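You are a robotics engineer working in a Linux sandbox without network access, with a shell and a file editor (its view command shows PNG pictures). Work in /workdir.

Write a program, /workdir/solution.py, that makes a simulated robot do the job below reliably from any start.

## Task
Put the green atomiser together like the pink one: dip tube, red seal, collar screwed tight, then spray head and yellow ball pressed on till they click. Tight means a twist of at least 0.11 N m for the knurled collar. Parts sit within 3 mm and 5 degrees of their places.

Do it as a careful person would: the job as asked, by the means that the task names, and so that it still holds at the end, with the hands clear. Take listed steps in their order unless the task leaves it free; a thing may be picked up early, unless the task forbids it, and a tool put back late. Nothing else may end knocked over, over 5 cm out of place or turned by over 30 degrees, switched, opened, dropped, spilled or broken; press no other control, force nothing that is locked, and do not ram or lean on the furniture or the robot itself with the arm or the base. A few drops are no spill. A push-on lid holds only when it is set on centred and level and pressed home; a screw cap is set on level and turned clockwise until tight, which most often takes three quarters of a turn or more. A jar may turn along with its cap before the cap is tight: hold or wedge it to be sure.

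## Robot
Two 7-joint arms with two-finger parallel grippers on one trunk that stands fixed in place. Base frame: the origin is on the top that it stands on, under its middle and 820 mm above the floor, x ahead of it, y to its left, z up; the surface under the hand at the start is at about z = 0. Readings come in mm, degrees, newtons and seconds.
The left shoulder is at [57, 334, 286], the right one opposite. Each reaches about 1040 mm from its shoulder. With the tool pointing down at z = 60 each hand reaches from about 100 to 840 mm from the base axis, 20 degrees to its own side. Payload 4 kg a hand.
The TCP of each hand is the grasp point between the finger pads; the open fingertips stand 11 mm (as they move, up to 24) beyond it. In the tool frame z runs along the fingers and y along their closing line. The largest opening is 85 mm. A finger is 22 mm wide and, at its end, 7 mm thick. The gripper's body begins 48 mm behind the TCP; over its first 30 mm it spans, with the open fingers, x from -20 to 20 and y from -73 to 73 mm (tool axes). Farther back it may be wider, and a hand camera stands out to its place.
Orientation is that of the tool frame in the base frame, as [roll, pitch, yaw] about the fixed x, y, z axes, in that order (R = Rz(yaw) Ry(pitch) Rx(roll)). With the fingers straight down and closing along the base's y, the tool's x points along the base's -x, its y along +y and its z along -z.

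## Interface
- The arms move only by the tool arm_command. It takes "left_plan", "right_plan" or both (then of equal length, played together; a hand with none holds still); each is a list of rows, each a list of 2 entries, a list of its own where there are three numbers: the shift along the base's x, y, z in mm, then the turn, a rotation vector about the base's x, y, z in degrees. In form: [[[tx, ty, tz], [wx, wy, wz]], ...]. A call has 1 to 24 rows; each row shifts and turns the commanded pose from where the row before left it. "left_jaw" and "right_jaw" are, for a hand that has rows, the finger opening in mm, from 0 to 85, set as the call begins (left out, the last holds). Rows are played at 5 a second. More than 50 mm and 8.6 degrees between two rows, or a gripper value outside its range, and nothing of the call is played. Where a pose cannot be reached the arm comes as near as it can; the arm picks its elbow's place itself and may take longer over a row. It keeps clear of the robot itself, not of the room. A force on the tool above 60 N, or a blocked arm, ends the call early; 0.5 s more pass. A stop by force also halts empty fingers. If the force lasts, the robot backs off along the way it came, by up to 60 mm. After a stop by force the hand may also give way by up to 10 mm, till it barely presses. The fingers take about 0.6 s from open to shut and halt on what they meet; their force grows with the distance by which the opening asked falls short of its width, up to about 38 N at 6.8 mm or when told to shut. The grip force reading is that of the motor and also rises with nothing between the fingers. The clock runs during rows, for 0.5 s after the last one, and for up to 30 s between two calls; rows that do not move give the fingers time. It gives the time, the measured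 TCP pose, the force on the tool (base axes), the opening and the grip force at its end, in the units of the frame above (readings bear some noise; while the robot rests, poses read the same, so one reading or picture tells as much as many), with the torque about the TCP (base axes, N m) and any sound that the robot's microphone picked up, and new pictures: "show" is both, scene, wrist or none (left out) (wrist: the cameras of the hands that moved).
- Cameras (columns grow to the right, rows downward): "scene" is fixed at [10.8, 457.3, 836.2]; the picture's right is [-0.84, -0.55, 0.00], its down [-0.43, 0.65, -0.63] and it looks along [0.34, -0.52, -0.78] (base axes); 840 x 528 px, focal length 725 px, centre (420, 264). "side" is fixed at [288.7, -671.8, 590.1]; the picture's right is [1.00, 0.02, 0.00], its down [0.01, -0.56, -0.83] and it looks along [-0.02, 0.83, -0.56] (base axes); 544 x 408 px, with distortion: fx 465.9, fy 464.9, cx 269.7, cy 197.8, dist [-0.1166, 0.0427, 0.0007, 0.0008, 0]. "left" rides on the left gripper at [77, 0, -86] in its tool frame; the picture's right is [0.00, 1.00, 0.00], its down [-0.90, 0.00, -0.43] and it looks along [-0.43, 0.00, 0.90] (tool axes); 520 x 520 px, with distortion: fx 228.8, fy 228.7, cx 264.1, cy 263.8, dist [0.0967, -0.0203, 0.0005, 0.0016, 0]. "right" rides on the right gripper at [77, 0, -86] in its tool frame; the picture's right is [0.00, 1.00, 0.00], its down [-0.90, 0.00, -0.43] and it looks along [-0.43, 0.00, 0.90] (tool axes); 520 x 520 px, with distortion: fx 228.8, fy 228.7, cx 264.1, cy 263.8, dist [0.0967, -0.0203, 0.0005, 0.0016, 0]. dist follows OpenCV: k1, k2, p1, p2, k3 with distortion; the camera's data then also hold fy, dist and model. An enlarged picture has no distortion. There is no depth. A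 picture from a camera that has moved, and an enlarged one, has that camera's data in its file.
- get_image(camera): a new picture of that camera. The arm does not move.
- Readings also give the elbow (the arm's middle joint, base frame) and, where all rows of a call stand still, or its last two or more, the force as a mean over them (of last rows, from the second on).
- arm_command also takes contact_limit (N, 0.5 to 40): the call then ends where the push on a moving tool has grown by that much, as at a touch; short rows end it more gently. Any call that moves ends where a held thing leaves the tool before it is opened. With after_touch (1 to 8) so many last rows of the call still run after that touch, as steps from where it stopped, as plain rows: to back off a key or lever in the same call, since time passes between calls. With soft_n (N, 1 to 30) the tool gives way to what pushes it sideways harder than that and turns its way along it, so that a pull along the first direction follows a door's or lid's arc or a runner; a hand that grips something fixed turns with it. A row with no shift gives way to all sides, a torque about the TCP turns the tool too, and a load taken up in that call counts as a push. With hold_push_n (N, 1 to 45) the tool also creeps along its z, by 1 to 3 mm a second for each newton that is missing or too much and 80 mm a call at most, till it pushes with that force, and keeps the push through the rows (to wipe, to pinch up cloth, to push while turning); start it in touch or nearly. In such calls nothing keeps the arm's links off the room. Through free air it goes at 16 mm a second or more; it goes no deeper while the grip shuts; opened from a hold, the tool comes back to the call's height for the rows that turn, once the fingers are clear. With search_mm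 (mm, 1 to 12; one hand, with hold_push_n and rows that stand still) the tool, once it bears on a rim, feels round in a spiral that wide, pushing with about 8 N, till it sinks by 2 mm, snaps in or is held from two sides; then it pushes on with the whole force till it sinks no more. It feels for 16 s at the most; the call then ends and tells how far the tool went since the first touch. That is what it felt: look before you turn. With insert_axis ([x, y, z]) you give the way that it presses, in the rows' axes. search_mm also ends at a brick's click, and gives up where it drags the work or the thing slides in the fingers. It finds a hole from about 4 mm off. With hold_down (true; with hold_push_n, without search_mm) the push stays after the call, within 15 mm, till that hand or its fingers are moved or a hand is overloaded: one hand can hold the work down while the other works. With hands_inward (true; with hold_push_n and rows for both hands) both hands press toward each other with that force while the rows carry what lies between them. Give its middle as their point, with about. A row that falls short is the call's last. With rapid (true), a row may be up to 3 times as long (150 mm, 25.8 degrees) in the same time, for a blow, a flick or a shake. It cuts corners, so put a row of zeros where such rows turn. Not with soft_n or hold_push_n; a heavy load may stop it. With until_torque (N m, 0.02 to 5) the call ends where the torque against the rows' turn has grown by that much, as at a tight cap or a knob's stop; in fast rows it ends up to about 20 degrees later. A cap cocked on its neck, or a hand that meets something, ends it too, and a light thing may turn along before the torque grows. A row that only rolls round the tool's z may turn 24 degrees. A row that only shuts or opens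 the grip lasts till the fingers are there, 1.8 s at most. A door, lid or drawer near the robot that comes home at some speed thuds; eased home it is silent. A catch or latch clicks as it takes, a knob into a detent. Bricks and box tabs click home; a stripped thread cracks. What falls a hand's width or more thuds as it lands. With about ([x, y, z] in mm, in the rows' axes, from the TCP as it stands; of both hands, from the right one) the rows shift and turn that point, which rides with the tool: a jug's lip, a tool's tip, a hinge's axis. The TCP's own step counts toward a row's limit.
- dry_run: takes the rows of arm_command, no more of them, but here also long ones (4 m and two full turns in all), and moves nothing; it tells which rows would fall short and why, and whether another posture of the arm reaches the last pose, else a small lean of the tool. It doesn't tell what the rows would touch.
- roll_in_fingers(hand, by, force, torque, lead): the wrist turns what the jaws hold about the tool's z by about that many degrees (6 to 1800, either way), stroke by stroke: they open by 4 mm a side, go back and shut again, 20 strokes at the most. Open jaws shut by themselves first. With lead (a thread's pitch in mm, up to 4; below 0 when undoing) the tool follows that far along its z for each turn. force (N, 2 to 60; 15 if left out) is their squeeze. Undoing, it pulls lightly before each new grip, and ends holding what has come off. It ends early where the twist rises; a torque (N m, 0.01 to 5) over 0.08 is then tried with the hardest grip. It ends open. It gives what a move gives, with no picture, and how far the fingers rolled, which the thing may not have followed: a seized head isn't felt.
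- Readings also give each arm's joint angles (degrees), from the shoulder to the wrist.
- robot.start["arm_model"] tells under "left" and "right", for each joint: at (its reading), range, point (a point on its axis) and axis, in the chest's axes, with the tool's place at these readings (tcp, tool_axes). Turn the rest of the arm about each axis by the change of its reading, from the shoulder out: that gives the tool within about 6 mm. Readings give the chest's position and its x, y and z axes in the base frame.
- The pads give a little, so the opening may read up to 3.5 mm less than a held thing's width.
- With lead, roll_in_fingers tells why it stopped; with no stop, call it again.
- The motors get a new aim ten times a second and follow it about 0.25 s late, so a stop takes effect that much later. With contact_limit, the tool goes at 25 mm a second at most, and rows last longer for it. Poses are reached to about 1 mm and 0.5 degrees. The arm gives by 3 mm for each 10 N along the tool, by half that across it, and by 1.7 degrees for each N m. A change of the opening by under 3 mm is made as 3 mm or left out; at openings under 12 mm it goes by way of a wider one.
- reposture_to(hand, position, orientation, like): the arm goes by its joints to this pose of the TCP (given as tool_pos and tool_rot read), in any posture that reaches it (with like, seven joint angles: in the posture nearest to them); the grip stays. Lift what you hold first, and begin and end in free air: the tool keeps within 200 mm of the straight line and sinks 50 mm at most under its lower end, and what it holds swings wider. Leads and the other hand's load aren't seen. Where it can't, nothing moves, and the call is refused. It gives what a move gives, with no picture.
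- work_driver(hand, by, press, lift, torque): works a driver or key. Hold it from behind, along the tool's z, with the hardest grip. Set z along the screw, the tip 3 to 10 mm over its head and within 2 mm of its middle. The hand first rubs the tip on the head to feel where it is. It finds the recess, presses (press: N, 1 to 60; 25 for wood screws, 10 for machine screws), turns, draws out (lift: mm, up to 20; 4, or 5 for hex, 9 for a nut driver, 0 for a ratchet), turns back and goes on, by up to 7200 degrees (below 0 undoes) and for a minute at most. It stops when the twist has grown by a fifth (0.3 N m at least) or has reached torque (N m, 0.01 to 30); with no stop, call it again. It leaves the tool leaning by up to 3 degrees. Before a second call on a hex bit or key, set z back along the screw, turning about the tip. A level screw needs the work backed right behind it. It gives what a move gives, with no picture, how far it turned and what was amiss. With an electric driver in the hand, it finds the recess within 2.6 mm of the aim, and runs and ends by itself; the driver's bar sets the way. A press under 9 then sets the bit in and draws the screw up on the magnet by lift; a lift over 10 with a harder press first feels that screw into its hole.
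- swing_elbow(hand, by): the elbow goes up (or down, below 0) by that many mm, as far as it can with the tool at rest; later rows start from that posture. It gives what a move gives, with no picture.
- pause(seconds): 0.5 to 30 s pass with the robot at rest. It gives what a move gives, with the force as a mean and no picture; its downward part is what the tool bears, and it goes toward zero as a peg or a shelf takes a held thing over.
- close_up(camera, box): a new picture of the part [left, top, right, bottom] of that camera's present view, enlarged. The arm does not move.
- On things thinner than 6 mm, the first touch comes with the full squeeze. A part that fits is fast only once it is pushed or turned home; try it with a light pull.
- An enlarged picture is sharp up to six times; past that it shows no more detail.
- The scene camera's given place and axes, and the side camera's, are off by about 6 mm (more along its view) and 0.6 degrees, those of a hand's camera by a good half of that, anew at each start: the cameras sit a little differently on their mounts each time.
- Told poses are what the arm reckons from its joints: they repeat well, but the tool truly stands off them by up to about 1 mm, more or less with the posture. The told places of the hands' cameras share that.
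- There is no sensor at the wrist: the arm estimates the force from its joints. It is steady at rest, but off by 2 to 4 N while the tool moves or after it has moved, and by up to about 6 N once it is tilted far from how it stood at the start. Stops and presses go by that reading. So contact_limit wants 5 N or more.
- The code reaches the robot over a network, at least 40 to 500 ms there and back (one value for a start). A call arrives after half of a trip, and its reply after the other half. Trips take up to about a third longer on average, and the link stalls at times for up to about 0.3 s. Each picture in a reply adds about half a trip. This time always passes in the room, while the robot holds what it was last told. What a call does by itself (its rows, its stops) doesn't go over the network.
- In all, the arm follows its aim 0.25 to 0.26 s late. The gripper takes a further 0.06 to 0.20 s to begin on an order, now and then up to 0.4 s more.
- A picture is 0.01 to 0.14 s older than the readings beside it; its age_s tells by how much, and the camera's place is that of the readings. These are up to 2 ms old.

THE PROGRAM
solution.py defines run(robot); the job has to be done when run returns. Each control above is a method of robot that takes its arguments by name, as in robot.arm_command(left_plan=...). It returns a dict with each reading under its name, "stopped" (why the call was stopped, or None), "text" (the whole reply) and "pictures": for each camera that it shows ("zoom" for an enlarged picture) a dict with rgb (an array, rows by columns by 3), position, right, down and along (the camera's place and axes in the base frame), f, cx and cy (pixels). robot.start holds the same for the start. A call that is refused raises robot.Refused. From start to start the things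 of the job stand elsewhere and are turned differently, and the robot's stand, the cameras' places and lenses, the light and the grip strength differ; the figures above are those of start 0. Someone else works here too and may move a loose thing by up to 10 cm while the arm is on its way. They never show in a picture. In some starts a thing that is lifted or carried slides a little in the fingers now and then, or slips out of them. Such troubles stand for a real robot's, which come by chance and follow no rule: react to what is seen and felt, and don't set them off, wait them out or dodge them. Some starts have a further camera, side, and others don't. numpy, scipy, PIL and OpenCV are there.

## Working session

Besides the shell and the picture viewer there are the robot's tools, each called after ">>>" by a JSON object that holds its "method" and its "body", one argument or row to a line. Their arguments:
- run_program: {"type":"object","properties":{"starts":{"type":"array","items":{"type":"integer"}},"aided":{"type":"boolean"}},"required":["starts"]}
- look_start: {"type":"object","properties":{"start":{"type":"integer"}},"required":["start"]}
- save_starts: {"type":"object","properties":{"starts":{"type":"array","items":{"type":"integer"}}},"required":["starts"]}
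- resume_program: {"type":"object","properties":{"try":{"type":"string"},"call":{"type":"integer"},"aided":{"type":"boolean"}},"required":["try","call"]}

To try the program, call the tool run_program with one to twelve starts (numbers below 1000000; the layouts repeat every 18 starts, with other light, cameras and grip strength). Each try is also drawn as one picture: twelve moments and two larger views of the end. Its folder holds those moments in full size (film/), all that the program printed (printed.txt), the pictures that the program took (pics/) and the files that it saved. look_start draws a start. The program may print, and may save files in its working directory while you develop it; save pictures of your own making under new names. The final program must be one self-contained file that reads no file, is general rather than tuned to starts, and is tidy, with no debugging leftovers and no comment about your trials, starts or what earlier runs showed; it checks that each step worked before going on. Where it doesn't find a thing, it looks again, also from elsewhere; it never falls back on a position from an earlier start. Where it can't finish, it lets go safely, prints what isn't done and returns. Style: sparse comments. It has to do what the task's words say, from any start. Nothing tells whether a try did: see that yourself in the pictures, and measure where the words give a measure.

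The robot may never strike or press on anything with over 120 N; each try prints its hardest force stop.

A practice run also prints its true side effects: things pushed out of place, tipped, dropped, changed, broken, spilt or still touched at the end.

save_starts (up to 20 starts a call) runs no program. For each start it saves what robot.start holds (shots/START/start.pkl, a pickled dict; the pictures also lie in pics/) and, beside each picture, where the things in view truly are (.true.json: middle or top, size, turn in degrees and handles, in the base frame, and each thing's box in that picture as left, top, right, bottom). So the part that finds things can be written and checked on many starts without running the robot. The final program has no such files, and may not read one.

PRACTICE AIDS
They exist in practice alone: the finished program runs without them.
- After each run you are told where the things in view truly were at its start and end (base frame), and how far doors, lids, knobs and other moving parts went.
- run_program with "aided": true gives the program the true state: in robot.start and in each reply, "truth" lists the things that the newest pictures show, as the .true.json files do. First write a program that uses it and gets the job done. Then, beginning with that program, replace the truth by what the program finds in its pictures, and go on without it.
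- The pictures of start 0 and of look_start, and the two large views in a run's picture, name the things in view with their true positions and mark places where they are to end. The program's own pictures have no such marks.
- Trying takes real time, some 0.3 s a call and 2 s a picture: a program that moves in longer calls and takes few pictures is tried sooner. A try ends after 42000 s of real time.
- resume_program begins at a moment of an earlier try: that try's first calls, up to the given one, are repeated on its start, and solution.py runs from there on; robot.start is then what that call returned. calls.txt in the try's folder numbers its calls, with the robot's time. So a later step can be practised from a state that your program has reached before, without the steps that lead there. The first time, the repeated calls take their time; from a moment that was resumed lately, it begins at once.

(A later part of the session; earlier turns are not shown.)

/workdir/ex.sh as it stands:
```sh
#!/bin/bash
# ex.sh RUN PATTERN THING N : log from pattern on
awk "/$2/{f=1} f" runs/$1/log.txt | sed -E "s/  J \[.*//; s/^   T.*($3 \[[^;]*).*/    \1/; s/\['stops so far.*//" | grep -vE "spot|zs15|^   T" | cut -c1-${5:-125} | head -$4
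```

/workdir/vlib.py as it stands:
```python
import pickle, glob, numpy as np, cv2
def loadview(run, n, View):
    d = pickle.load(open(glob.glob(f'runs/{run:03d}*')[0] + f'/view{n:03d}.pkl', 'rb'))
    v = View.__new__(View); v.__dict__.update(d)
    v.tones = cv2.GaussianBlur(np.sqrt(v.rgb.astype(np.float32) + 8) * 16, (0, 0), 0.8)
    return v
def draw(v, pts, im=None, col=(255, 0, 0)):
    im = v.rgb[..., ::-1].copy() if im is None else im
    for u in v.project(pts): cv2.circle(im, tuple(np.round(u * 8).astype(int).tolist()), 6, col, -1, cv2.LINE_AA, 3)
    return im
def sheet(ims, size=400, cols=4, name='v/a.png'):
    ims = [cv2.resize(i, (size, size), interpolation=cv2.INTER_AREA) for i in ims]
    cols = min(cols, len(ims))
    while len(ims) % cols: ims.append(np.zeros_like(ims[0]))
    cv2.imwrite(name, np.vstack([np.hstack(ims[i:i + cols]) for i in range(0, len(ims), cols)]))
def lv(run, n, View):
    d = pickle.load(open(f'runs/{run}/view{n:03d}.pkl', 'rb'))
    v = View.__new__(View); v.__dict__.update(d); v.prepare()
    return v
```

>>> {"method": "resume_program", "body": {
  "try": "030_start61",
  "call": 86,
  "aided": true
}}

```text
start 61: the program ran to its end; ended at 217 s after 59 calls; force stops 0; side effects: none; picture: runs/033_start61/film.png
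truly, at the start (base frame, mm): dip tube middle [390.0, 101.0, 56.0], turned -102.0 degrees; neck seal middle [381.0, 180.0, 26.0], turned -102.0 degrees; knurled collar middle [293.0, 173.0, 21.0], turned -102.0 degrees; spray head middle [262.0, -183.0, 26.0], turned -102.0 degrees; squeeze ball middle [203.0, -246.0, 36.0], turned -102.0 degrees; make-up lamp switch middle [628.0, -211.0, 375.0], turned to 50.0 degrees (shut 0.0, open 50.0); nail lamp plug middle [647.0, -123.0, 260.0], turned -102.0 degrees; nail lamp button middle [510.0, -221.0, 109.0], slid to -0.0 (shut 0.0, open 3.0); toothbrush charger plug middle [605.0, -318.0, 260.0], turned -102.0 degrees; nail lamp middle [502.0, -163.0, 53.0], turned -102.0 degrees; curling wand plug middle [586.0, -406.0, 260.0], turned -102.0 degrees; finished pink atomiser middle [307.0, -265.0, 92.0], turned -102.0 degrees; green atomiser bottle middle [290.0, -103.0, 49.0], turned -102.0 degrees; nail lamp cord middle [634.0, -111.0, 81.0]; toothbrush charger cord middle [593.0, -302.0, 85.0]; wax heat dial middle [451.0, 63.0, 40.0], turned to 0.0 degrees (shut 0.0, open 140.0)
truly, at the end (base frame, mm): dip tube middle [291.0, -103.0, 72.0], turned -102.0 degrees; neck seal middle [322.0, 3.0, 14.0], turned -105.0 degrees; spray head middle [262.0, -183.0, 26.0], turned -102.0 degrees; squeeze ball middle [203.0, -246.0, 36.0], turned -102.0 degrees; atomiser work board middle [300.0, -33.0, 35.0], turned -102.0 degrees; green atomiser bottle middle [290.0, -103.0, 49.0], turned -102.0 degrees; wax heat dial middle [451.0, 63.0, 40.0], turned to 0.0 degrees (shut 0.0, open 140.0); wax warmer middle [537.0, 44.0, 38.0], turned -102.0 degrees; finished pink atomiser middle [307.0, -265.0, 92.0], turned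 -102.0 degrees; nail lamp middle [502.0, -163.0, 53.0], turned -102.0 degrees; roller heater switch middle [509.0, 203.0, 28.0], turned to -0.0 degrees (shut 0.0, open 50.0); nail lamp button middle [510.0, -221.0, 109.0], slid to -0.0 (shut 0.0, open 3.0); hot roller middle [454.0, 399.0, 30.0], turned 78.0 degrees; hair dryer switch middle [435.0, 345.0, 48.0], turned to -0.0 degrees (shut 0.0, open 50.0); hair dryer middle [411.0, 316.0, 36.0], turned -102.0 degrees; cleaner start button middle [545.0, 472.0, 25.0], slid to -0.0 (shut 0.0, open 3.0)
truly, parts that move: make-up lamp switch turns from 0 (shut) to 50 (open) degrees: 50 at the start, 50 to 50 on the way, 50 at the end; nail lamp button slides from 0 (shut) to 3 (open) mm: -0 at the start, -0 to -0 on the way, -0 at the end; wax heat dial turns from 0 (shut) to 140 (open) degrees: 0 at the start, 0 to 0 on the way, 0 at the end; roller heater switch turns from 0 (shut) to 50 (open) degrees: -0 at the start, -0 to -0 on the way, -0 at the end; hair dryer switch turns from 0 (shut) to 50 (open) degrees: -0 at the start, -0 to -0 on the way, -0 at the end; cleaner start button slides from 0 (shut) to 3 (open) mm: -0 at the start, -0 to -0 on the way, -0 at the end
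```

```bash
cd /workdir && ./ex.sh 033_start61 "#1 " "k seal" 90 | grep -v "fit v"; python3 - <<'E'
import cv2,glob
from vlib import sheet
sheet([cv2.imread(f) for f in sorted(glob.glob('runs/033_start61/fit*.jpg'))],330,3)
E
```

```text
#1 160s r   [323.8, 48.0, 51.5] y0 F [1, -1, -2] gap 33.6   
#2 161s r  {'jaw': 33.7} [324.0, 47.6, 51.9] y0 F [1, -1, -2] gap 33.6   
#3 162s r   [324.5, 48.2, 38.6] y0 F [0, 1, -1] gap 33.6   
#4 163s r   [324.5, 48.1, 37.7] y0 F [0, 1, -2] gap 33.6   
#5 165s r   [324.5, 48.0, 35.6] y0 F [1, 2, 0] gap 33.6   
#6 166s r   [324.5, 48.1, 35.5] y0 F [1, 0, 3] gap 33.6   
#7 167s r   [324.5, 48.1, 35.5] y0 F [0, 1, 5] gap 33.6   
#8 168s r   [324.5, 48.3, 35.4] y0 F [-1, -1, 10] gap 34.0   
#9 169s r   [324.4, 48.3, 35.4] y0 F [-2, 0, 11] gap 34.0   
#10 170s r   [324.4, 48.3, 35.4] y0 F [-2, -1, 15] gap 34.0   
#11 171s r   [323.4, 47.8, 43.6] y0 F [0, 0, -1] gap 33.6   
#12 172s r  {'jaw': 19.7} [324.4, 47.4, 44.0] y0 F [1, 1, -2] gap 19.6   
#13 173s r   [323.4, 48.3, 38.1] y0 F [1, 0, -1] gap 19.6   
#14 174s r   [323.4, 48.0, 36.9] y0 F [1, 0, -1] gap 19.6   
#15 175s r   [323.9, 48.0, 36.5] y0 F [0, 0, 3] gap 19.6   
#16 176s r   [323.9, 48.1, 36.4] y0 F [-1, 0, 5] gap 19.6   
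#17 177s r   [323.8, 48.1, 36.4] y0 F [-2, -1, 7] gap 19.6   
#18 178s r   [323.8, 48.1, 36.4] y0 F [-2, -2, 11] gap 19.6   
#19 179s r   [323.8, 48.2, 36.4] y0 F [-3, -3, 14] gap 19.6   
#20 180s r   [323.8, 48.2, 36.3] y0 F [-3, -2, 17] gap 19.6   
#21 181s r   [324.1, 47.6, 43.5] y0 F [0, 0, -2] gap 19.6   
#22 182s r  {'jaw': 28.0} [324.0, 47.5, 43.5] y0 F [0, 0, -2] gap 28.3   
#23 183s r  {'jaw': 28.0} [324.2, 2.6, 51.3] y0 F [-1, 1, -3] gap 28.3   
    k seal [324, 3, 14] y-105 t0
#25 185s r   [324.2, 3.2, 51.0] y0 F [1, 0, -2] gap 28.3   
#26 186s r   [323.4, 2.5, 38.8] y0 F [0, 0, -1] gap 28.3   
#27 187s r   [323.7, 3.8, 35.9] y0 F [-1, 0, 6] gap 28.8   
#28 189s r  {'jaw': 0.0} [324.2, 3.5, 36.7] y0 F [-1, -1, 8] gap 8.8   
    k seal [324, 3, 14] y-105 t0
  grip 0 44.9
#30 191s r   [324.4, 3.7, 39.7] y0 F [-1, 1, -1] gap 8.8   
    k seal [324, 3, 17] y-105 t0
  grip up 44.8
#32 192s r   [324.2, 3.3, 36.7] y0 F [1, 0, -1] gap 8.8   
#33 194s r  {'jaw': 28.0} [324.1, 3.3, 35.7] y0 F [1, 0, -1] gap 28.1   
#34 194s r  {'jaw': 28.0} [323.8, 3.1, 51.2] y0 F [0, 0, -1] gap 28.1   
    k seal [324, 3, 14] y-105 t0
#36 196s r   [324.0, 3.0, 50.9] y0 F [0, 0, -2] gap 28.1   
#37 197s r   [323.9, 3.2, 50.4] y0 F [0, 1, -1] gap 28.1   
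#38 198s r   [323.5, 2.9, 38.7] y0 F [0, 0, -2] gap 28.1   
#39 200s r   [324.4, 2.7, 36.0] y0 F [-4, -1, 10] gap 28.3   
#40 202s r  {'jaw': 0.0} [325.0, 2.7, 36.5] y0 F [-1, -2, 13] gap 8.8   
    k seal [324, 2, 14] y-105 t0
  grip 0 44.7
#42 204s r   [323.6, 3.2, 40.3] y0 F [-1, 0, -2] gap 8.8   
    k seal [323, 3, 18] y-105 t0
  grip up 44.9
#44 205s r   [324.0, 3.2, 36.7] y0 F [0, -1, 1] gap 8.8   
#45 206s r  {'jaw': 28.0} [323.9, 3.2, 36.5] y0 F [0, 0, -2] gap 28.1   
#46 207s r  {'jaw': 28.0} [324.4, 2.3, 51.5] y0 F [0, 0, -1] gap 28.1   
    k seal [323, 2, 14] y-105 t0
#48 209s r   [322.9, 2.7, 51.4] y0 F [0, 0, -1] gap 28.1   
#49 210s r   [322.7, 3.4, 39.1] y0 F [0, 1, -2] gap 28.1   
#50 211s r   [323.2, 3.4, 36.0] y0 F [-1, 1, 4] gap 28.1   
#51 213s r  {'jaw': 17.0} [323.5, 2.9, 36.4] y0 F [0, -2, 7] gap 16.3   
    k seal [323, 2, 14] y-105 t0
  grip 17 3.8
#53 214s r   [322.8, 2.8, 40.2] y0 F [0, 0, -1] gap 15.6 stopped in row 2 (right hand): the held thing left the tool; the com
    k seal [322, 2, 14] y-105 t0
  grip up 0.1
#55 216s r   [323.2, 3.4, 39.2] y0 F [0, -1, 11] gap 15.6   
#56 217s r  {'jaw': 28.0} [322.9, 2.4, 36.4] y0 F [0, 0, -1] gap 27.6   
```

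View /workdir/v/a.png

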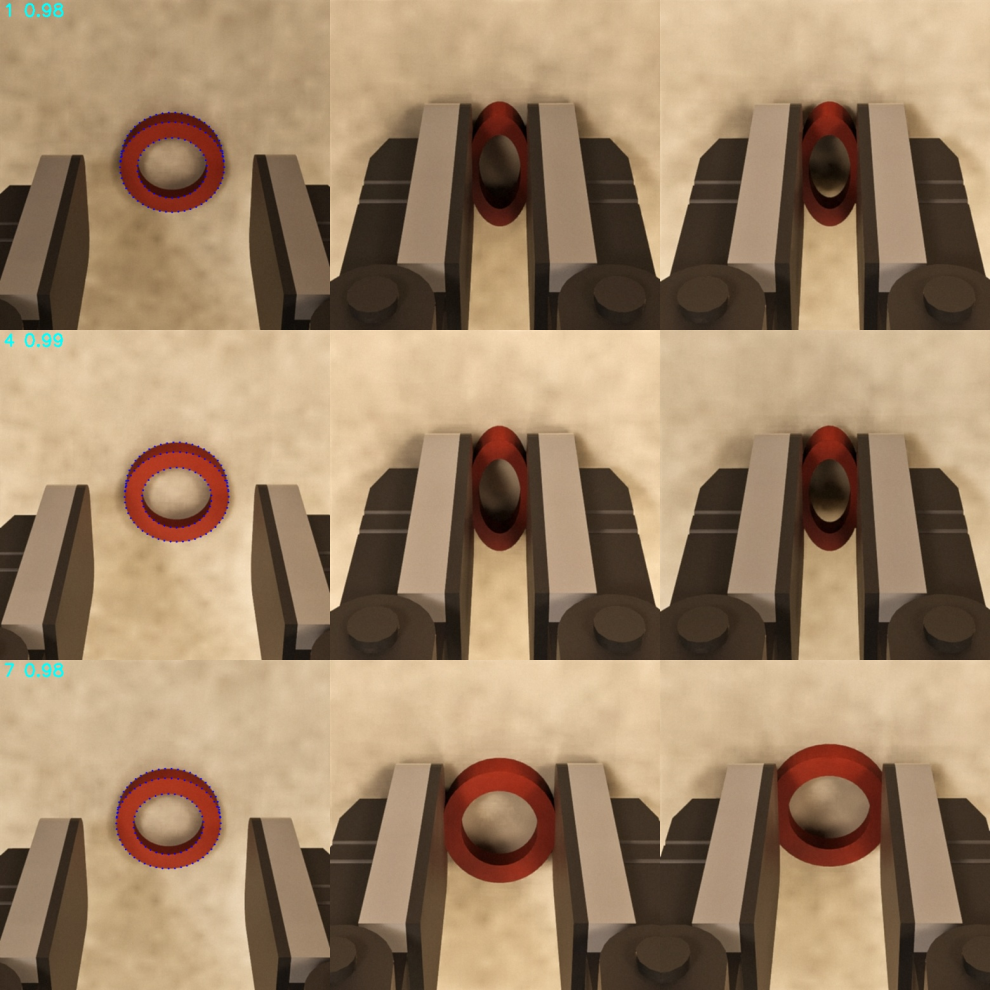

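```bash
cd /workdir && wc -l main.py && sed -n 1,420p main.py
```

```text
1022 main.py
"""Puts the green atomiser together: dip tube, seal, collar, spray head, ball.

Parts are spotted by colour with the hand cameras and then measured by fitting their outlines.
"""
import re
from collections import namedtuple
from contextlib import suppress

import cv2
import numpy as np
from scipy.optimize import least_squares
from scipy.spatial.transform import Rotation

UP = np.array([0.0, 0.0, 1.0])
STILL = np.zeros(3)
LEVEL = np.array([1.0, 1.0, 0.0])
TABLE_Z, BOARD_Z, TRAVEL_Z = 0.0, 12.0, 215.0
LOOKOUTS = ((330, 150), (330, -100), (260, -210), (280, 20), (260, 250))
MAX_PUSH = 48.0
SPLAY = 0.25  # a pressing hand gives outward by this share of its give upward
COLLAR_TORQUE = 0.2
SLANT = 40.0  # between the hand and a fallen part's axis when it is stood up
RIM, SIDE = 1, 2

Fit = namedtuple("Fit", "at axis support")
Obstacle = namedtuple("Obstacle", "at half_width top")


class Retry(Exception):
    """The step went wrong in a way that a fresh start on it can mend."""


class Slipped(Retry):
    """The held part has left the fingers."""


class Unfinished(Exception):
    """The job cannot go on."""


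def turn(vector):
    return Rotation.from_rotvec(vector, degrees=True).as_matrix()


def spin_between(first, second):
    return Rotation.from_matrix(second @ first.T).as_rotvec(degrees=True)


def pointing_down(yaw):
    return turn(UP * yaw) @ np.diag([-1.0, 1.0, -1.0])


def upright_to(axis):
    cross = np.cross(UP, axis)
    sine = np.linalg.norm(cross)
    return np.eye(3) if sine < 1e-9 else turn(cross / sine * np.degrees(np.arctan2(sine, axis[2])))


def direction(tilt, bearing):
    return turn(UP * bearing) @ turn([0, tilt, 0])[:, 2]


def lean(axis):
    return np.degrees(np.arccos(np.clip(axis[2], -1, 1)))


def bearing_of(vector):
    return np.degrees(np.arctan2(vector[1], vector[0]))


def wrapped(angle):
    return (angle + 180) % 360 - 180


def apart(a, b):
    return float(np.hypot(a[0] - b[0], a[1] - b[1]))


def at_height(point, z):
    return np.array([point[0], point[1], z], float)


def grid(span, step, first=(1, 0, 0), second=(0, 1, 0)):
    ticks = np.arange(-span, span + step / 2, step)
    return (ticks[:, None, None] * np.array(first) + ticks[None, :, None] * np.array(second)).reshape(-1, 3)


def tip_reach(gap):
    """How far the fingertips stand beyond the TCP at this opening."""
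    return np.sqrt(57.1 ** 2 - (gap / 2 - 4.9) ** 2) - 32.5


def hand_spheres(gap):
    """Rows (x, y, z, radius) in the tool frame that roughly fill the hand, the two fingertips first."""
    half = gap / 2
    pairs = [(0, half + 4, 17, 7), (6, half + 4, 17, 6), (-6, half + 4, 17, 6), (0, half + 6, -5, 11),
             (0, half + 15, -40, 18), (0, 48, -78, 19)]
    return np.array([(x, side * y, z, r) for x, y, z, r in pairs for side in (1, -1)]
                    + [(0, 0, -110, 42), (-42, 0, -100, 22), (83, 0, -99, 24), (55, 0, -165, 38)])


class Shape:
    """A body of revolution: corners (radius, height, which of their edges show)."""

    def __init__(self, corners, roughness=1.0):
        corners = np.array(corners, float)
        self.profile, self.shows, self.roughness = corners[:, :2], corners[:, 2].astype(int), roughness
        self.radius, self.top = self.profile.max(0)
        self.bottom = self.profile[:, 1].min()
        self.middle = np.average(self.profile[:, 1], weights=self.profile[:, 0] ** 2)
        self.enough = 0.35 + 0.17 * roughness  # the support that a fit needs to count as a find

    def contains(self, points):
        r, z = np.hypot(points[..., 0], points[..., 1]), points[..., 2]
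        inside = np.zeros(r.shape, bool)
        for (r0, z0), (r1, z1) in zip(self.profile, np.roll(self.profile, -1, 0)):
            if z0 != z1:
                inside ^= ((z0 > z) != (z1 > z)) & (r < r0 + (z - z0) * (r1 - r0) / (z1 - z0))
        return inside

    def outline(self, eye, step):
        """Points and tangents of the edges seen from eye, in the body's frame."""
        rows = []
        bearing, distance = np.arctan2(eye[1], eye[0]), np.hypot(eye[0], eye[1])
        for (r, z), (r1, z1), shows in zip(self.profile, np.roll(self.profile, -1, 0), self.shows):
            if shows & RIM:
                for a in np.linspace(0, 2 * np.pi, max(12, int(2 * np.pi * r / step)), endpoint=False):
                    rows.append((r * np.cos(a), r * np.sin(a), z, -np.sin(a), np.cos(a), 0))
            if shows & SIDE:
                dr, dz = r1 - r, z1 - z
                cosine = (dz * r + dr * (eye[2] - z)) / (dz * distance + 1e-9)
                if abs(cosine) >= 1:
                    continue
                count = max(1, int(np.hypot(dr, dz) / step))
                for a in (bearing + np.arccos(cosine), bearing - np.arccos(cosine)):
                    c, s = np.cos(a), np.sin(a)
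                    for t in (np.arange(count) + 0.5) / count:
                        rows.append(((r + t * dr) * c, (r + t * dr) * s, z + t * dz, dr * c, dr * s, dz))
        rows = np.array(rows)
        points, tangents = rows[:, :3], rows[:, 3:]
        sight = eye - points
        sight /= np.linalg.norm(sight, axis=1, keepdims=True)
        hidden = self.contains(points[:, None] + sight[:, None] * np.arange(0.6, 60, 0.5)[:, None]).any(1)
        tangents /= np.linalg.norm(tangents, axis=1, keepdims=True)
        return points[~hidden], tangents[~hidden]


class Oval(Shape):
    """An ellipsoid on a cylindrical foot."""

    def __init__(self, foot, radius, middle, half_length, roughness):
        arc = [(radius * np.cos(a), middle + half_length * np.sin(a), 0) for a in np.radians(np.linspace(-62, 90, 20))]
        super().__init__([(0, 0, 0), (foot, 0, RIM | SIDE), (foot, arc[0][1], 0)] + arc, roughness)
        self.middle, self.halves = middle, np.array([radius, radius, half_length])

    def outline(self, eye, step):
        points, tangents = super().outline(eye, step)
        eye = (eye - UP * self.middle) / self.halves
        distance = np.linalg.norm(eye)
        first, second = upright_to(eye / distance).T[:2]
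        a = np.linspace(0, 2 * np.pi, int(2 * np.pi * self.radius / step), endpoint=False)[:, None]
        circle = eye / distance ** 2 + np.sqrt(1 - distance ** -2) * (np.cos(a) * first + np.sin(a) * second)
        along = (np.cos(a) * second - np.sin(a) * first) * self.halves
        return (np.vstack([points, circle * self.halves + UP * self.middle]),
                np.vstack([tangents, along / np.linalg.norm(along, axis=1, keepdims=True)]))


PUMP = [(9.5, 0, RIM | SIDE), (9.5, 2, RIM), (6, 2, SIDE), (6, 16.5, SIDE), (5, 18, RIM), (3, 18, SIDE),
        (3, 26.3, SIDE), (2.1, 27.8, RIM), (0, 27.8, 0)]
NOZZLE, NOZZLE_Z = Shape([(0, 9, 0), (2.75, 9, SIDE), (2.75, 14, SIDE), (1.5, 17, RIM), (0, 17, 0)]), 14.0

# patches: colour, height, inner and outer radius by which it is spotted; rests: heights at which it may stand;
# seat: its height when fitted; entry: it has found its way in once this low; width, tips: how it is gripped;
# shoulder: height and jaw opening for a push from above; crown: height and width of the top of one that snaps on;
# whole: its shape with what shows only out of its stand.
Part = namedtuple("Part", "name shape patches rests seat entry width tips shoulder crown whole fallen",
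                  defaults=(0, 0, 0, None, None, None, None))
# Where the fingertips go, along and above the part's axis, its width there and how far the jaws shut.
Pinch = namedtuple("Pinch", "along above width jaw", defaults=(0,))
# How a part lies once fallen over, the pinches for a hand square to it and the one for a slanted hand.
Fallen = namedtuple("Fallen", "tilts square slanted")

BOTTLE = Part("bottle", Shape([(10.5, -9, 0), (10.5, 0, RIM), (6.95, 0, RIM), (5.45, -1.5, RIM), (5.45, -9, 0)]),
              [("green", 55, 0, 28)], rests=(86,), seat=86)
TUBE = Part("dip tube", Shape([(0, 0, 0)] + PUMP), [("white", 74, 0, 8), ("pale", 20, 0, 6)], rests=(70,),
            seat=86, entry=88, width=12, tips=4,
            fallen=Fallen((82, 103, 130), [Pinch(14, -3.5, 12), Pinch(-24, -2.5, 4), Pinch(-44, -2, 4)],
                          Pinch(10.5, 1.5, 12)),
            whole=Shape([(0, -56, 0), (2, -56, RIM | SIDE), (2, -10.5, SIDE), (4.5, -5, SIDE), (4.5, 0, 0)] + PUMP))
SEAL = Part("seal", Shape([(6.55, 0, 0), (9.8, 0, RIM | SIDE), (9.8, 4, RIM), (6.55, 4, RIM)]),
            [("red", 27, 6, 10)], rests=(24, BOARD_Z, TABLE_Z), seat=88, entry=103.4, width=19.7, tips=-0.3,
            shoulder=(4, 14))
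LOOSE_SEAL = Pinch(0.5, 0, SEAL.width, jaw=SEAL.width - 2)  # off its peg the ring squashes
COLLAR = Part("collar", Shape([(6.75, 0, 0), (15.05, 0, RIM | SIDE), (15.05, 17, RIM), (6.75, 17, RIM)]),
              [("yellow", 25, 7, 15)], rests=(BOARD_Z, TABLE_Z), seat=77.2, entry=84.8, width=30, tips=3,
              fallen=Fallen((90,), [Pinch(8.5, -6, 30)], Pinch(6, -2, 30)))
HEAD = Part("spray head", Shape([(0, 0, 0), (8.97, 0, RIM | SIDE), (8.97, 17, RIM | SIDE), (6.97, 19, RIM),
                                 (3, 19, SIDE), (3, 26, SIDE), (2, 27.5, RIM), (0, 27.5, 0)]),
            [("yellow", 26, 0, 9)], rests=(BOARD_Z, TABLE_Z), seat=104, entry=112.4, width=18, tips=2,
            shoulder=(19, 10), crown=(25, 6), fallen=Fallen((90,), [Pinch(-1.5, -4, 18)], Pinch(0, 4, 18)))
BALL = Part("ball", Oval(6.9, 16.5, 28.5, 20.1, roughness=2.5), [("yellow", 40, 0, 16)], rests=(BOARD_Z, TABLE_Z),
            seat=123.4, entry=128.5, width=31, tips=19, shoulder=(46.5, 14), crown=(28.5, 31),
            fallen=Fallen((50, 71, 90), [Pinch(28.5, -8, 31)], Pinch(24, -4, 31)))
MODEL = Part("pink atomiser", BALL.shape, [("pink", 152, 0, 16), ("pink", 55, 0, 28)], rests=(BALL.seat,),
             seat=BALL.seat)
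STEPS = (TUBE, SEAL, COLLAR, HEAD, BALL)


def colours(rgb):
    logs = np.log(rgb.astype(np.float32) + 4)
    warm, gold = logs[..., 0] - logs[..., 1], logs[..., 1] - logs[..., 2]
    lit = rgb.max(-1) > 35
    white = (rgb.max(-1) > 70) & (np.abs(warm) < 0.22) & (np.abs(gold) < 0.36)
    board = np.median(gold[white]) if white.any() else 0
    return {"green": lit & (warm < -0.2) & (gold > 0.2),
            "pink": lit & (warm > 0.2) & (warm < 0.8) & (gold < 0.12),
            "red": lit * np.clip((warm - 0.25) / 0.35, 0, 1) * (warm > gold) * (gold > 0.1),
            "yellow": lit & (warm > 0.05) & (gold > warm + 0.33),
            "white": white,
            "pale": white * np.clip((board - gold - 0.02) / 0.06, 0, 1),
            "wood": np.clip(gold, 0, 0.45) * (warm < 0.33) * (gold < 0.8)}


def ring_mean(mask, inner, outer):
    ticks = np.arange(-int(outer), int(outer) + 1)
    radius = np.hypot(*np.meshgrid(ticks, ticks))
    kernel = ((radius >= inner) & (radius <= outer)).astype(np.float32)
    return cv2.filter2D(mask.astype(np.float32), -1, kernel / kernel.sum(), borderType=cv2.BORDER_CONSTANT)


class View:
    """An undistorted picture with the camera's corrected pose."""

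    def __init__(self, picture, tool_at, tool_axes, mount):
        self.rgb = picture["rgb"]
        self.focal = picture["f"]
        self.centre = np.array([picture["cx"], picture["cy"]]) - 0.5
        self.tool_at, self.tool_axes = tool_at, tool_axes
        self.told_eye = np.array(picture["position"], float)
        self.told_axes = Rotation.from_matrix(
            np.column_stack([picture["right"], picture["down"], picture["along"]])).as_matrix()
        self.correct(mount)
        self.prepare()

    def correct(self, mount):
        self.eye = self.told_eye + self.tool_axes @ mount[:3]
        self.axes = turn(self.tool_axes @ mount[3:]) @ self.told_axes

    def prepare(self):
        self.tones = cv2.GaussianBlur(np.sqrt(self.rgb.astype(np.float32) + 8) * 16, (0, 0), 0.8)
        gx = cv2.Sobel(self.tones, cv2.CV_32F, 1, 0) / 8
        gy = cv2.Sobel(self.tones, cv2.CV_32F, 0, 1) / 8
        xx, xy, yy = (cv2.GaussianBlur((a * b).sum(2), (0, 0), 1.2) for a, b in ((gx, gx), (gx, gy), (gy, gy)))
        self.directions = np.dstack([xx - yy, 2 * xy]) / (xx + yy + 16)[..., None]

    def field(self, blur):
        return self.directions if blur == 1 else cv2.GaussianBlur(self.directions, (0, 0), blur)

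    def project(self, points):
        local = (points - self.eye) @ self.axes
        return self.centre + self.focal * local[..., :2] / local[..., 2:]

    def in_line(self, point, z):
        """The point at height z that shows where this one does."""
        return self.eye + (point - self.eye) * (z - self.eye[2]) / (point[2] - self.eye[2])

    def colours_at(self, points):
        return colours(cv2.remap(self.rgb, self.project(points).astype(np.float32), None, cv2.INTER_LINEAR))

    def chart(self, z):
        """The bench's points at this height, a millimetre apart, and the colours that show there."""
        xs, ys = np.meshgrid(np.arange(90.0, 460), np.arange(-400.0, 430))
        points = np.dstack([xs, ys, np.full_like(xs, z)])
        return points, self.colours_at(points)

    def spot(self, colour, z, inner, outer):
        """Places on the bench that have a patch of this colour and size, with their scores."""
        points, masks = self.chart(z)
        score = ring_mean(masks[colour], inner, outer)
        if colour == "white":
            centre, block, beyond = (ring_mean(masks["wood"], *band) for band in ((0, 8), (11, 18), (26, 45)))
            score *= 8 * (block - np.maximum(centre, beyond))
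        else:
            score -= ring_mean(masks[colour], 1.1 * outer + 2, 1.1 * outer + 8)
            if inner:
                score -= 0.3 * ring_mean(masks[colour], 0, inner - 2)
        score *= 0.3 + 0.7 * ring_mean(masks["white"], outer + 15, outer + 30)
        found = []
        while len(found) < 6 and score.max() > 0.15:
            best = np.unravel_index(score.argmax(), score.shape)
            found.append((float(score[best]), points[best]))
            score[np.linalg.norm(points - points[best], axis=2) < 25] = 0
        return found

    def shows(self, colour, z, inner, outer, at):
        """How much of a ring about this place has the colour."""
        points, masks = self.chart(z)
        radius = np.linalg.norm(points - at_height(at, z), axis=2)
        return float(masks[colour][(radius > inner) & (radius < outer)].mean())

    def clutter(self, at, axes, gap):
        """How much of the board under the fingertips of a hand in this pose is not bare."""
        soles = [[(x, side * (gap / 2 + y), tip_reach(gap)) for x in range(-13, 14, 2) for y in range(-3, 11, 2)]
                 for side in (1, -1)]
        return 1 - self.colours_at((at + np.array(soles) @ axes.T) * LEVEL + UP * BOARD_Z)["white"].mean()

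    def clearing(self):
        """The radius and middle of the widest bare stretch of the board."""
        points, masks = self.chart(BOARD_Z)
        bare = np.pad(cv2.medianBlur(masks["white"].astype(np.uint8), 5), 1)
        room = cv2.distanceTransform(bare, cv2.DIST_L2, 5)[1:-1, 1:-1]
        return float(room.max()), points.reshape(-1, 3)[room.argmax()]

    def outline(self, shape, at, axis, step, keep=None):
        frame = upright_to(axis)
        points, tangents = shape.outline((self.eye - at) @ frame, step)
        points, tangents = points @ frame.T + at, tangents @ frame.T
        kept = slice(None) if keep is None else keep(points)
        return points[kept], tangents[kept]

    def normals(self, points, tangents):
        pixels = self.project(points)
        along = self.project(points + 0.1 * tangents) - pixels
        along /= np.linalg.norm(along, axis=-1, keepdims=True) + 1e-12
        return pixels, np.stack([-along[..., 1], along[..., 0]], -1)

    def edges(self, points, tangents, reach):
        """The strongest edge near each outline point: its pixel, normal and weight."""
        pixels, normals = self.normals(points, tangents)
        steps = np.arange(-reach - 1, reach + 1.01, 0.5)
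        along = normals[:, ::-1] * [1, -1]
        tones = 0
        for shift in (-2, 0, 2):
            samples = (pixels + shift * along)[:, None] + normals[:, None] * steps[:, None]
            tones = tones + cv2.remap(self.tones, samples.astype(np.float32), None, cv2.INTER_LINEAR,
                                      borderMode=cv2.BORDER_REPLICATE) / 3
        slope = np.linalg.norm(tones[:, 2:] - tones[:, :-2], axis=2)
        before, middle, after, steps = slope[:, :-2], slope[:, 1:-1], slope[:, 2:], steps[2:-2]
        merit = np.sqrt(middle) * np.exp(-(steps / reach) ** 2) * ((middle >= after) & (middle > before))
        best = np.arange(len(pixels)), merit.argmax(1)
        bend = np.minimum(before[best] - 2 * middle[best] + after[best], -1e-6)
        offset = steps[best[1]] + 0.25 * (before[best] - after[best]) / bend
        framed = ((pixels > 3) & (pixels < np.array(self.rgb.shape[1::-1]) - 4)).all(1)
        weight = np.clip((middle[best] - 2) / 5, 0, 1) * (merit[best] > 0) * framed
        return pixels + normals * np.where(weight > 0, offset, 0)[:, None], normals, weight

    def search(self, shape, guess, offsets, axis=UP, keep=None, field=None):
        """The score and place, among guess plus offsets, where the picture's edges run best along the outline."""
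        points, tangents = self.outline(shape, guess, axis, 1.0, keep)
        normals = self.normals(points, tangents)[1]
        wanted = np.column_stack([normals[:, 0] ** 2 - normals[:, 1] ** 2, 2 * normals[:, 0] * normals[:, 1]])
        field = self.field(shape.roughness) if field is None else field
        scores = []
        for batch in np.array_split(offsets, len(offsets) // 4000 + 1):
            samples = self.project(points + batch[:, None]).astype(np.float32)
            scores.append((cv2.remap(field, samples, None, cv2.INTER_LINEAR) * wanted).sum(2).mean(1))
        scores = np.concatenate(scores)
        return float(scores.max()), guess + offsets[scores.argmax()]

    def refine(self, shape, at, axis=UP, height=None, z_slack=0.1, lean_slack=0.1, keep=None):
        """Fits the body's pose; height and axis are expected within their slacks."""
        height = at[2] if height is None else height
        frame = upright_to(axis)
        pose = np.r_[at, 0.0, 0.0]
        for reach in np.array([6, 4, 3, 2, 2]) * shape.roughness:
            tilt = frame @ turn([pose[3], pose[4], 0])
            points, tangents = self.outline(shape, pose[:3], tilt[:, 2], 0.7, keep)
            found, normals, weight = self.edges(points, tangents, reach)
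            local = (points - pose[:3]) @ tilt

            def misses(q):
                moved = local @ (frame @ turn([q[3], q[4], 0])).T + q[:3]
                return ((self.project(moved) - found) * normals).sum(1)

            for _ in range(3):
                trust = 0.3 / shape.roughness * weight / np.sqrt(1 + (misses(pose) * 4 / reach) ** 2)
                pose = least_squares(
                    lambda q: np.r_[trust * misses(q), (q[2] - height) / z_slack, q[3:] / lean_slack,
                                    (q[:2] - at[:2]) / 10],
                    pose, method="lm", max_nfev=30).x
        support = float(np.mean((np.abs(misses(pose)) < 1.2 * shape.roughness) * weight))
        return Fit(pose[:3], (frame @ turn([pose[3], pose[4], 0]))[:, 2], support)

    def standing(self, shape, guess, span, heights):
        """Fits an upright body within span of guess, at whichever of the heights suits it."""
        at = self.search(shape, guess, grid(span, 0.25 + span / 100))[1]
        if len(heights) > 1:
            at = self.refine(shape, at, z_slack=15).at
            nearest = min(heights, key=lambda height: abs(height - at[2]))
            at = self.in_line(at, nearest) if abs(nearest - at[2]) < 6 else at
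        return self.refine(shape, at)

    def leaning(self, shape, guess, offsets, tilts, axis=UP, height=None, keep=None):
        """Fits a body that may be shifted by any of the offsets and turned by about any of the tilts."""
        def evidence(fit):
            return (fit.support - 0.5) * len(self.outline(shape, fit.at, fit.axis, 0.7, keep)[0])

        sizes = np.linalg.norm(tilts, axis=1)
        axes = [turn(tilt) @ axis for tilt in tilts]
        scores, places = zip(*(self.search(shape, guess, offsets, axis, keep) for axis in axes))
        return max((self.refine(shape, places[n], axes[n], height, z_slack=2.5, lean_slack=2.5, keep=keep)
                    for n in {sizes.argmin(), np.argmax(scores - 0.004 * sizes)}), key=evidence)

    def lying(self, shape, guess, span, tilts):
        """Fits a body that has fallen over, its middle within span of the guess."""
        def best(middle, tilts, bearings, offsets, field):
            tries = []
            for tilt in tilts:
                for bearing in bearings:
                    axis = direction(tilt, bearing)
                    score, at = self.search(shape, middle - axis * shape.middle, offsets, axis, field=field)
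                    tries.append((score, at + axis * shape.middle, tilt, bearing))
            return max(tries, key=lambda entry: entry[0])

        coarse, fine, fits = self.field(4), self.field(2), []
        sectors = [best(guess, tilts, range(first, first + 30, 3), grid(span, 1.3), coarse)
                   for first in range(0, 360, 30)]
        for _, middle, tilt, bearing in sorted(sectors, key=lambda entry: -entry[0])[:3]:
            offsets = np.vstack([grid(4.2, 0.6) + self.in_line(middle, middle[2] + dz) - middle for dz in (-11, 0, 11)])
            bearings = bearing + shape.roughness * np.arange(-3, 4, 1.5)
```

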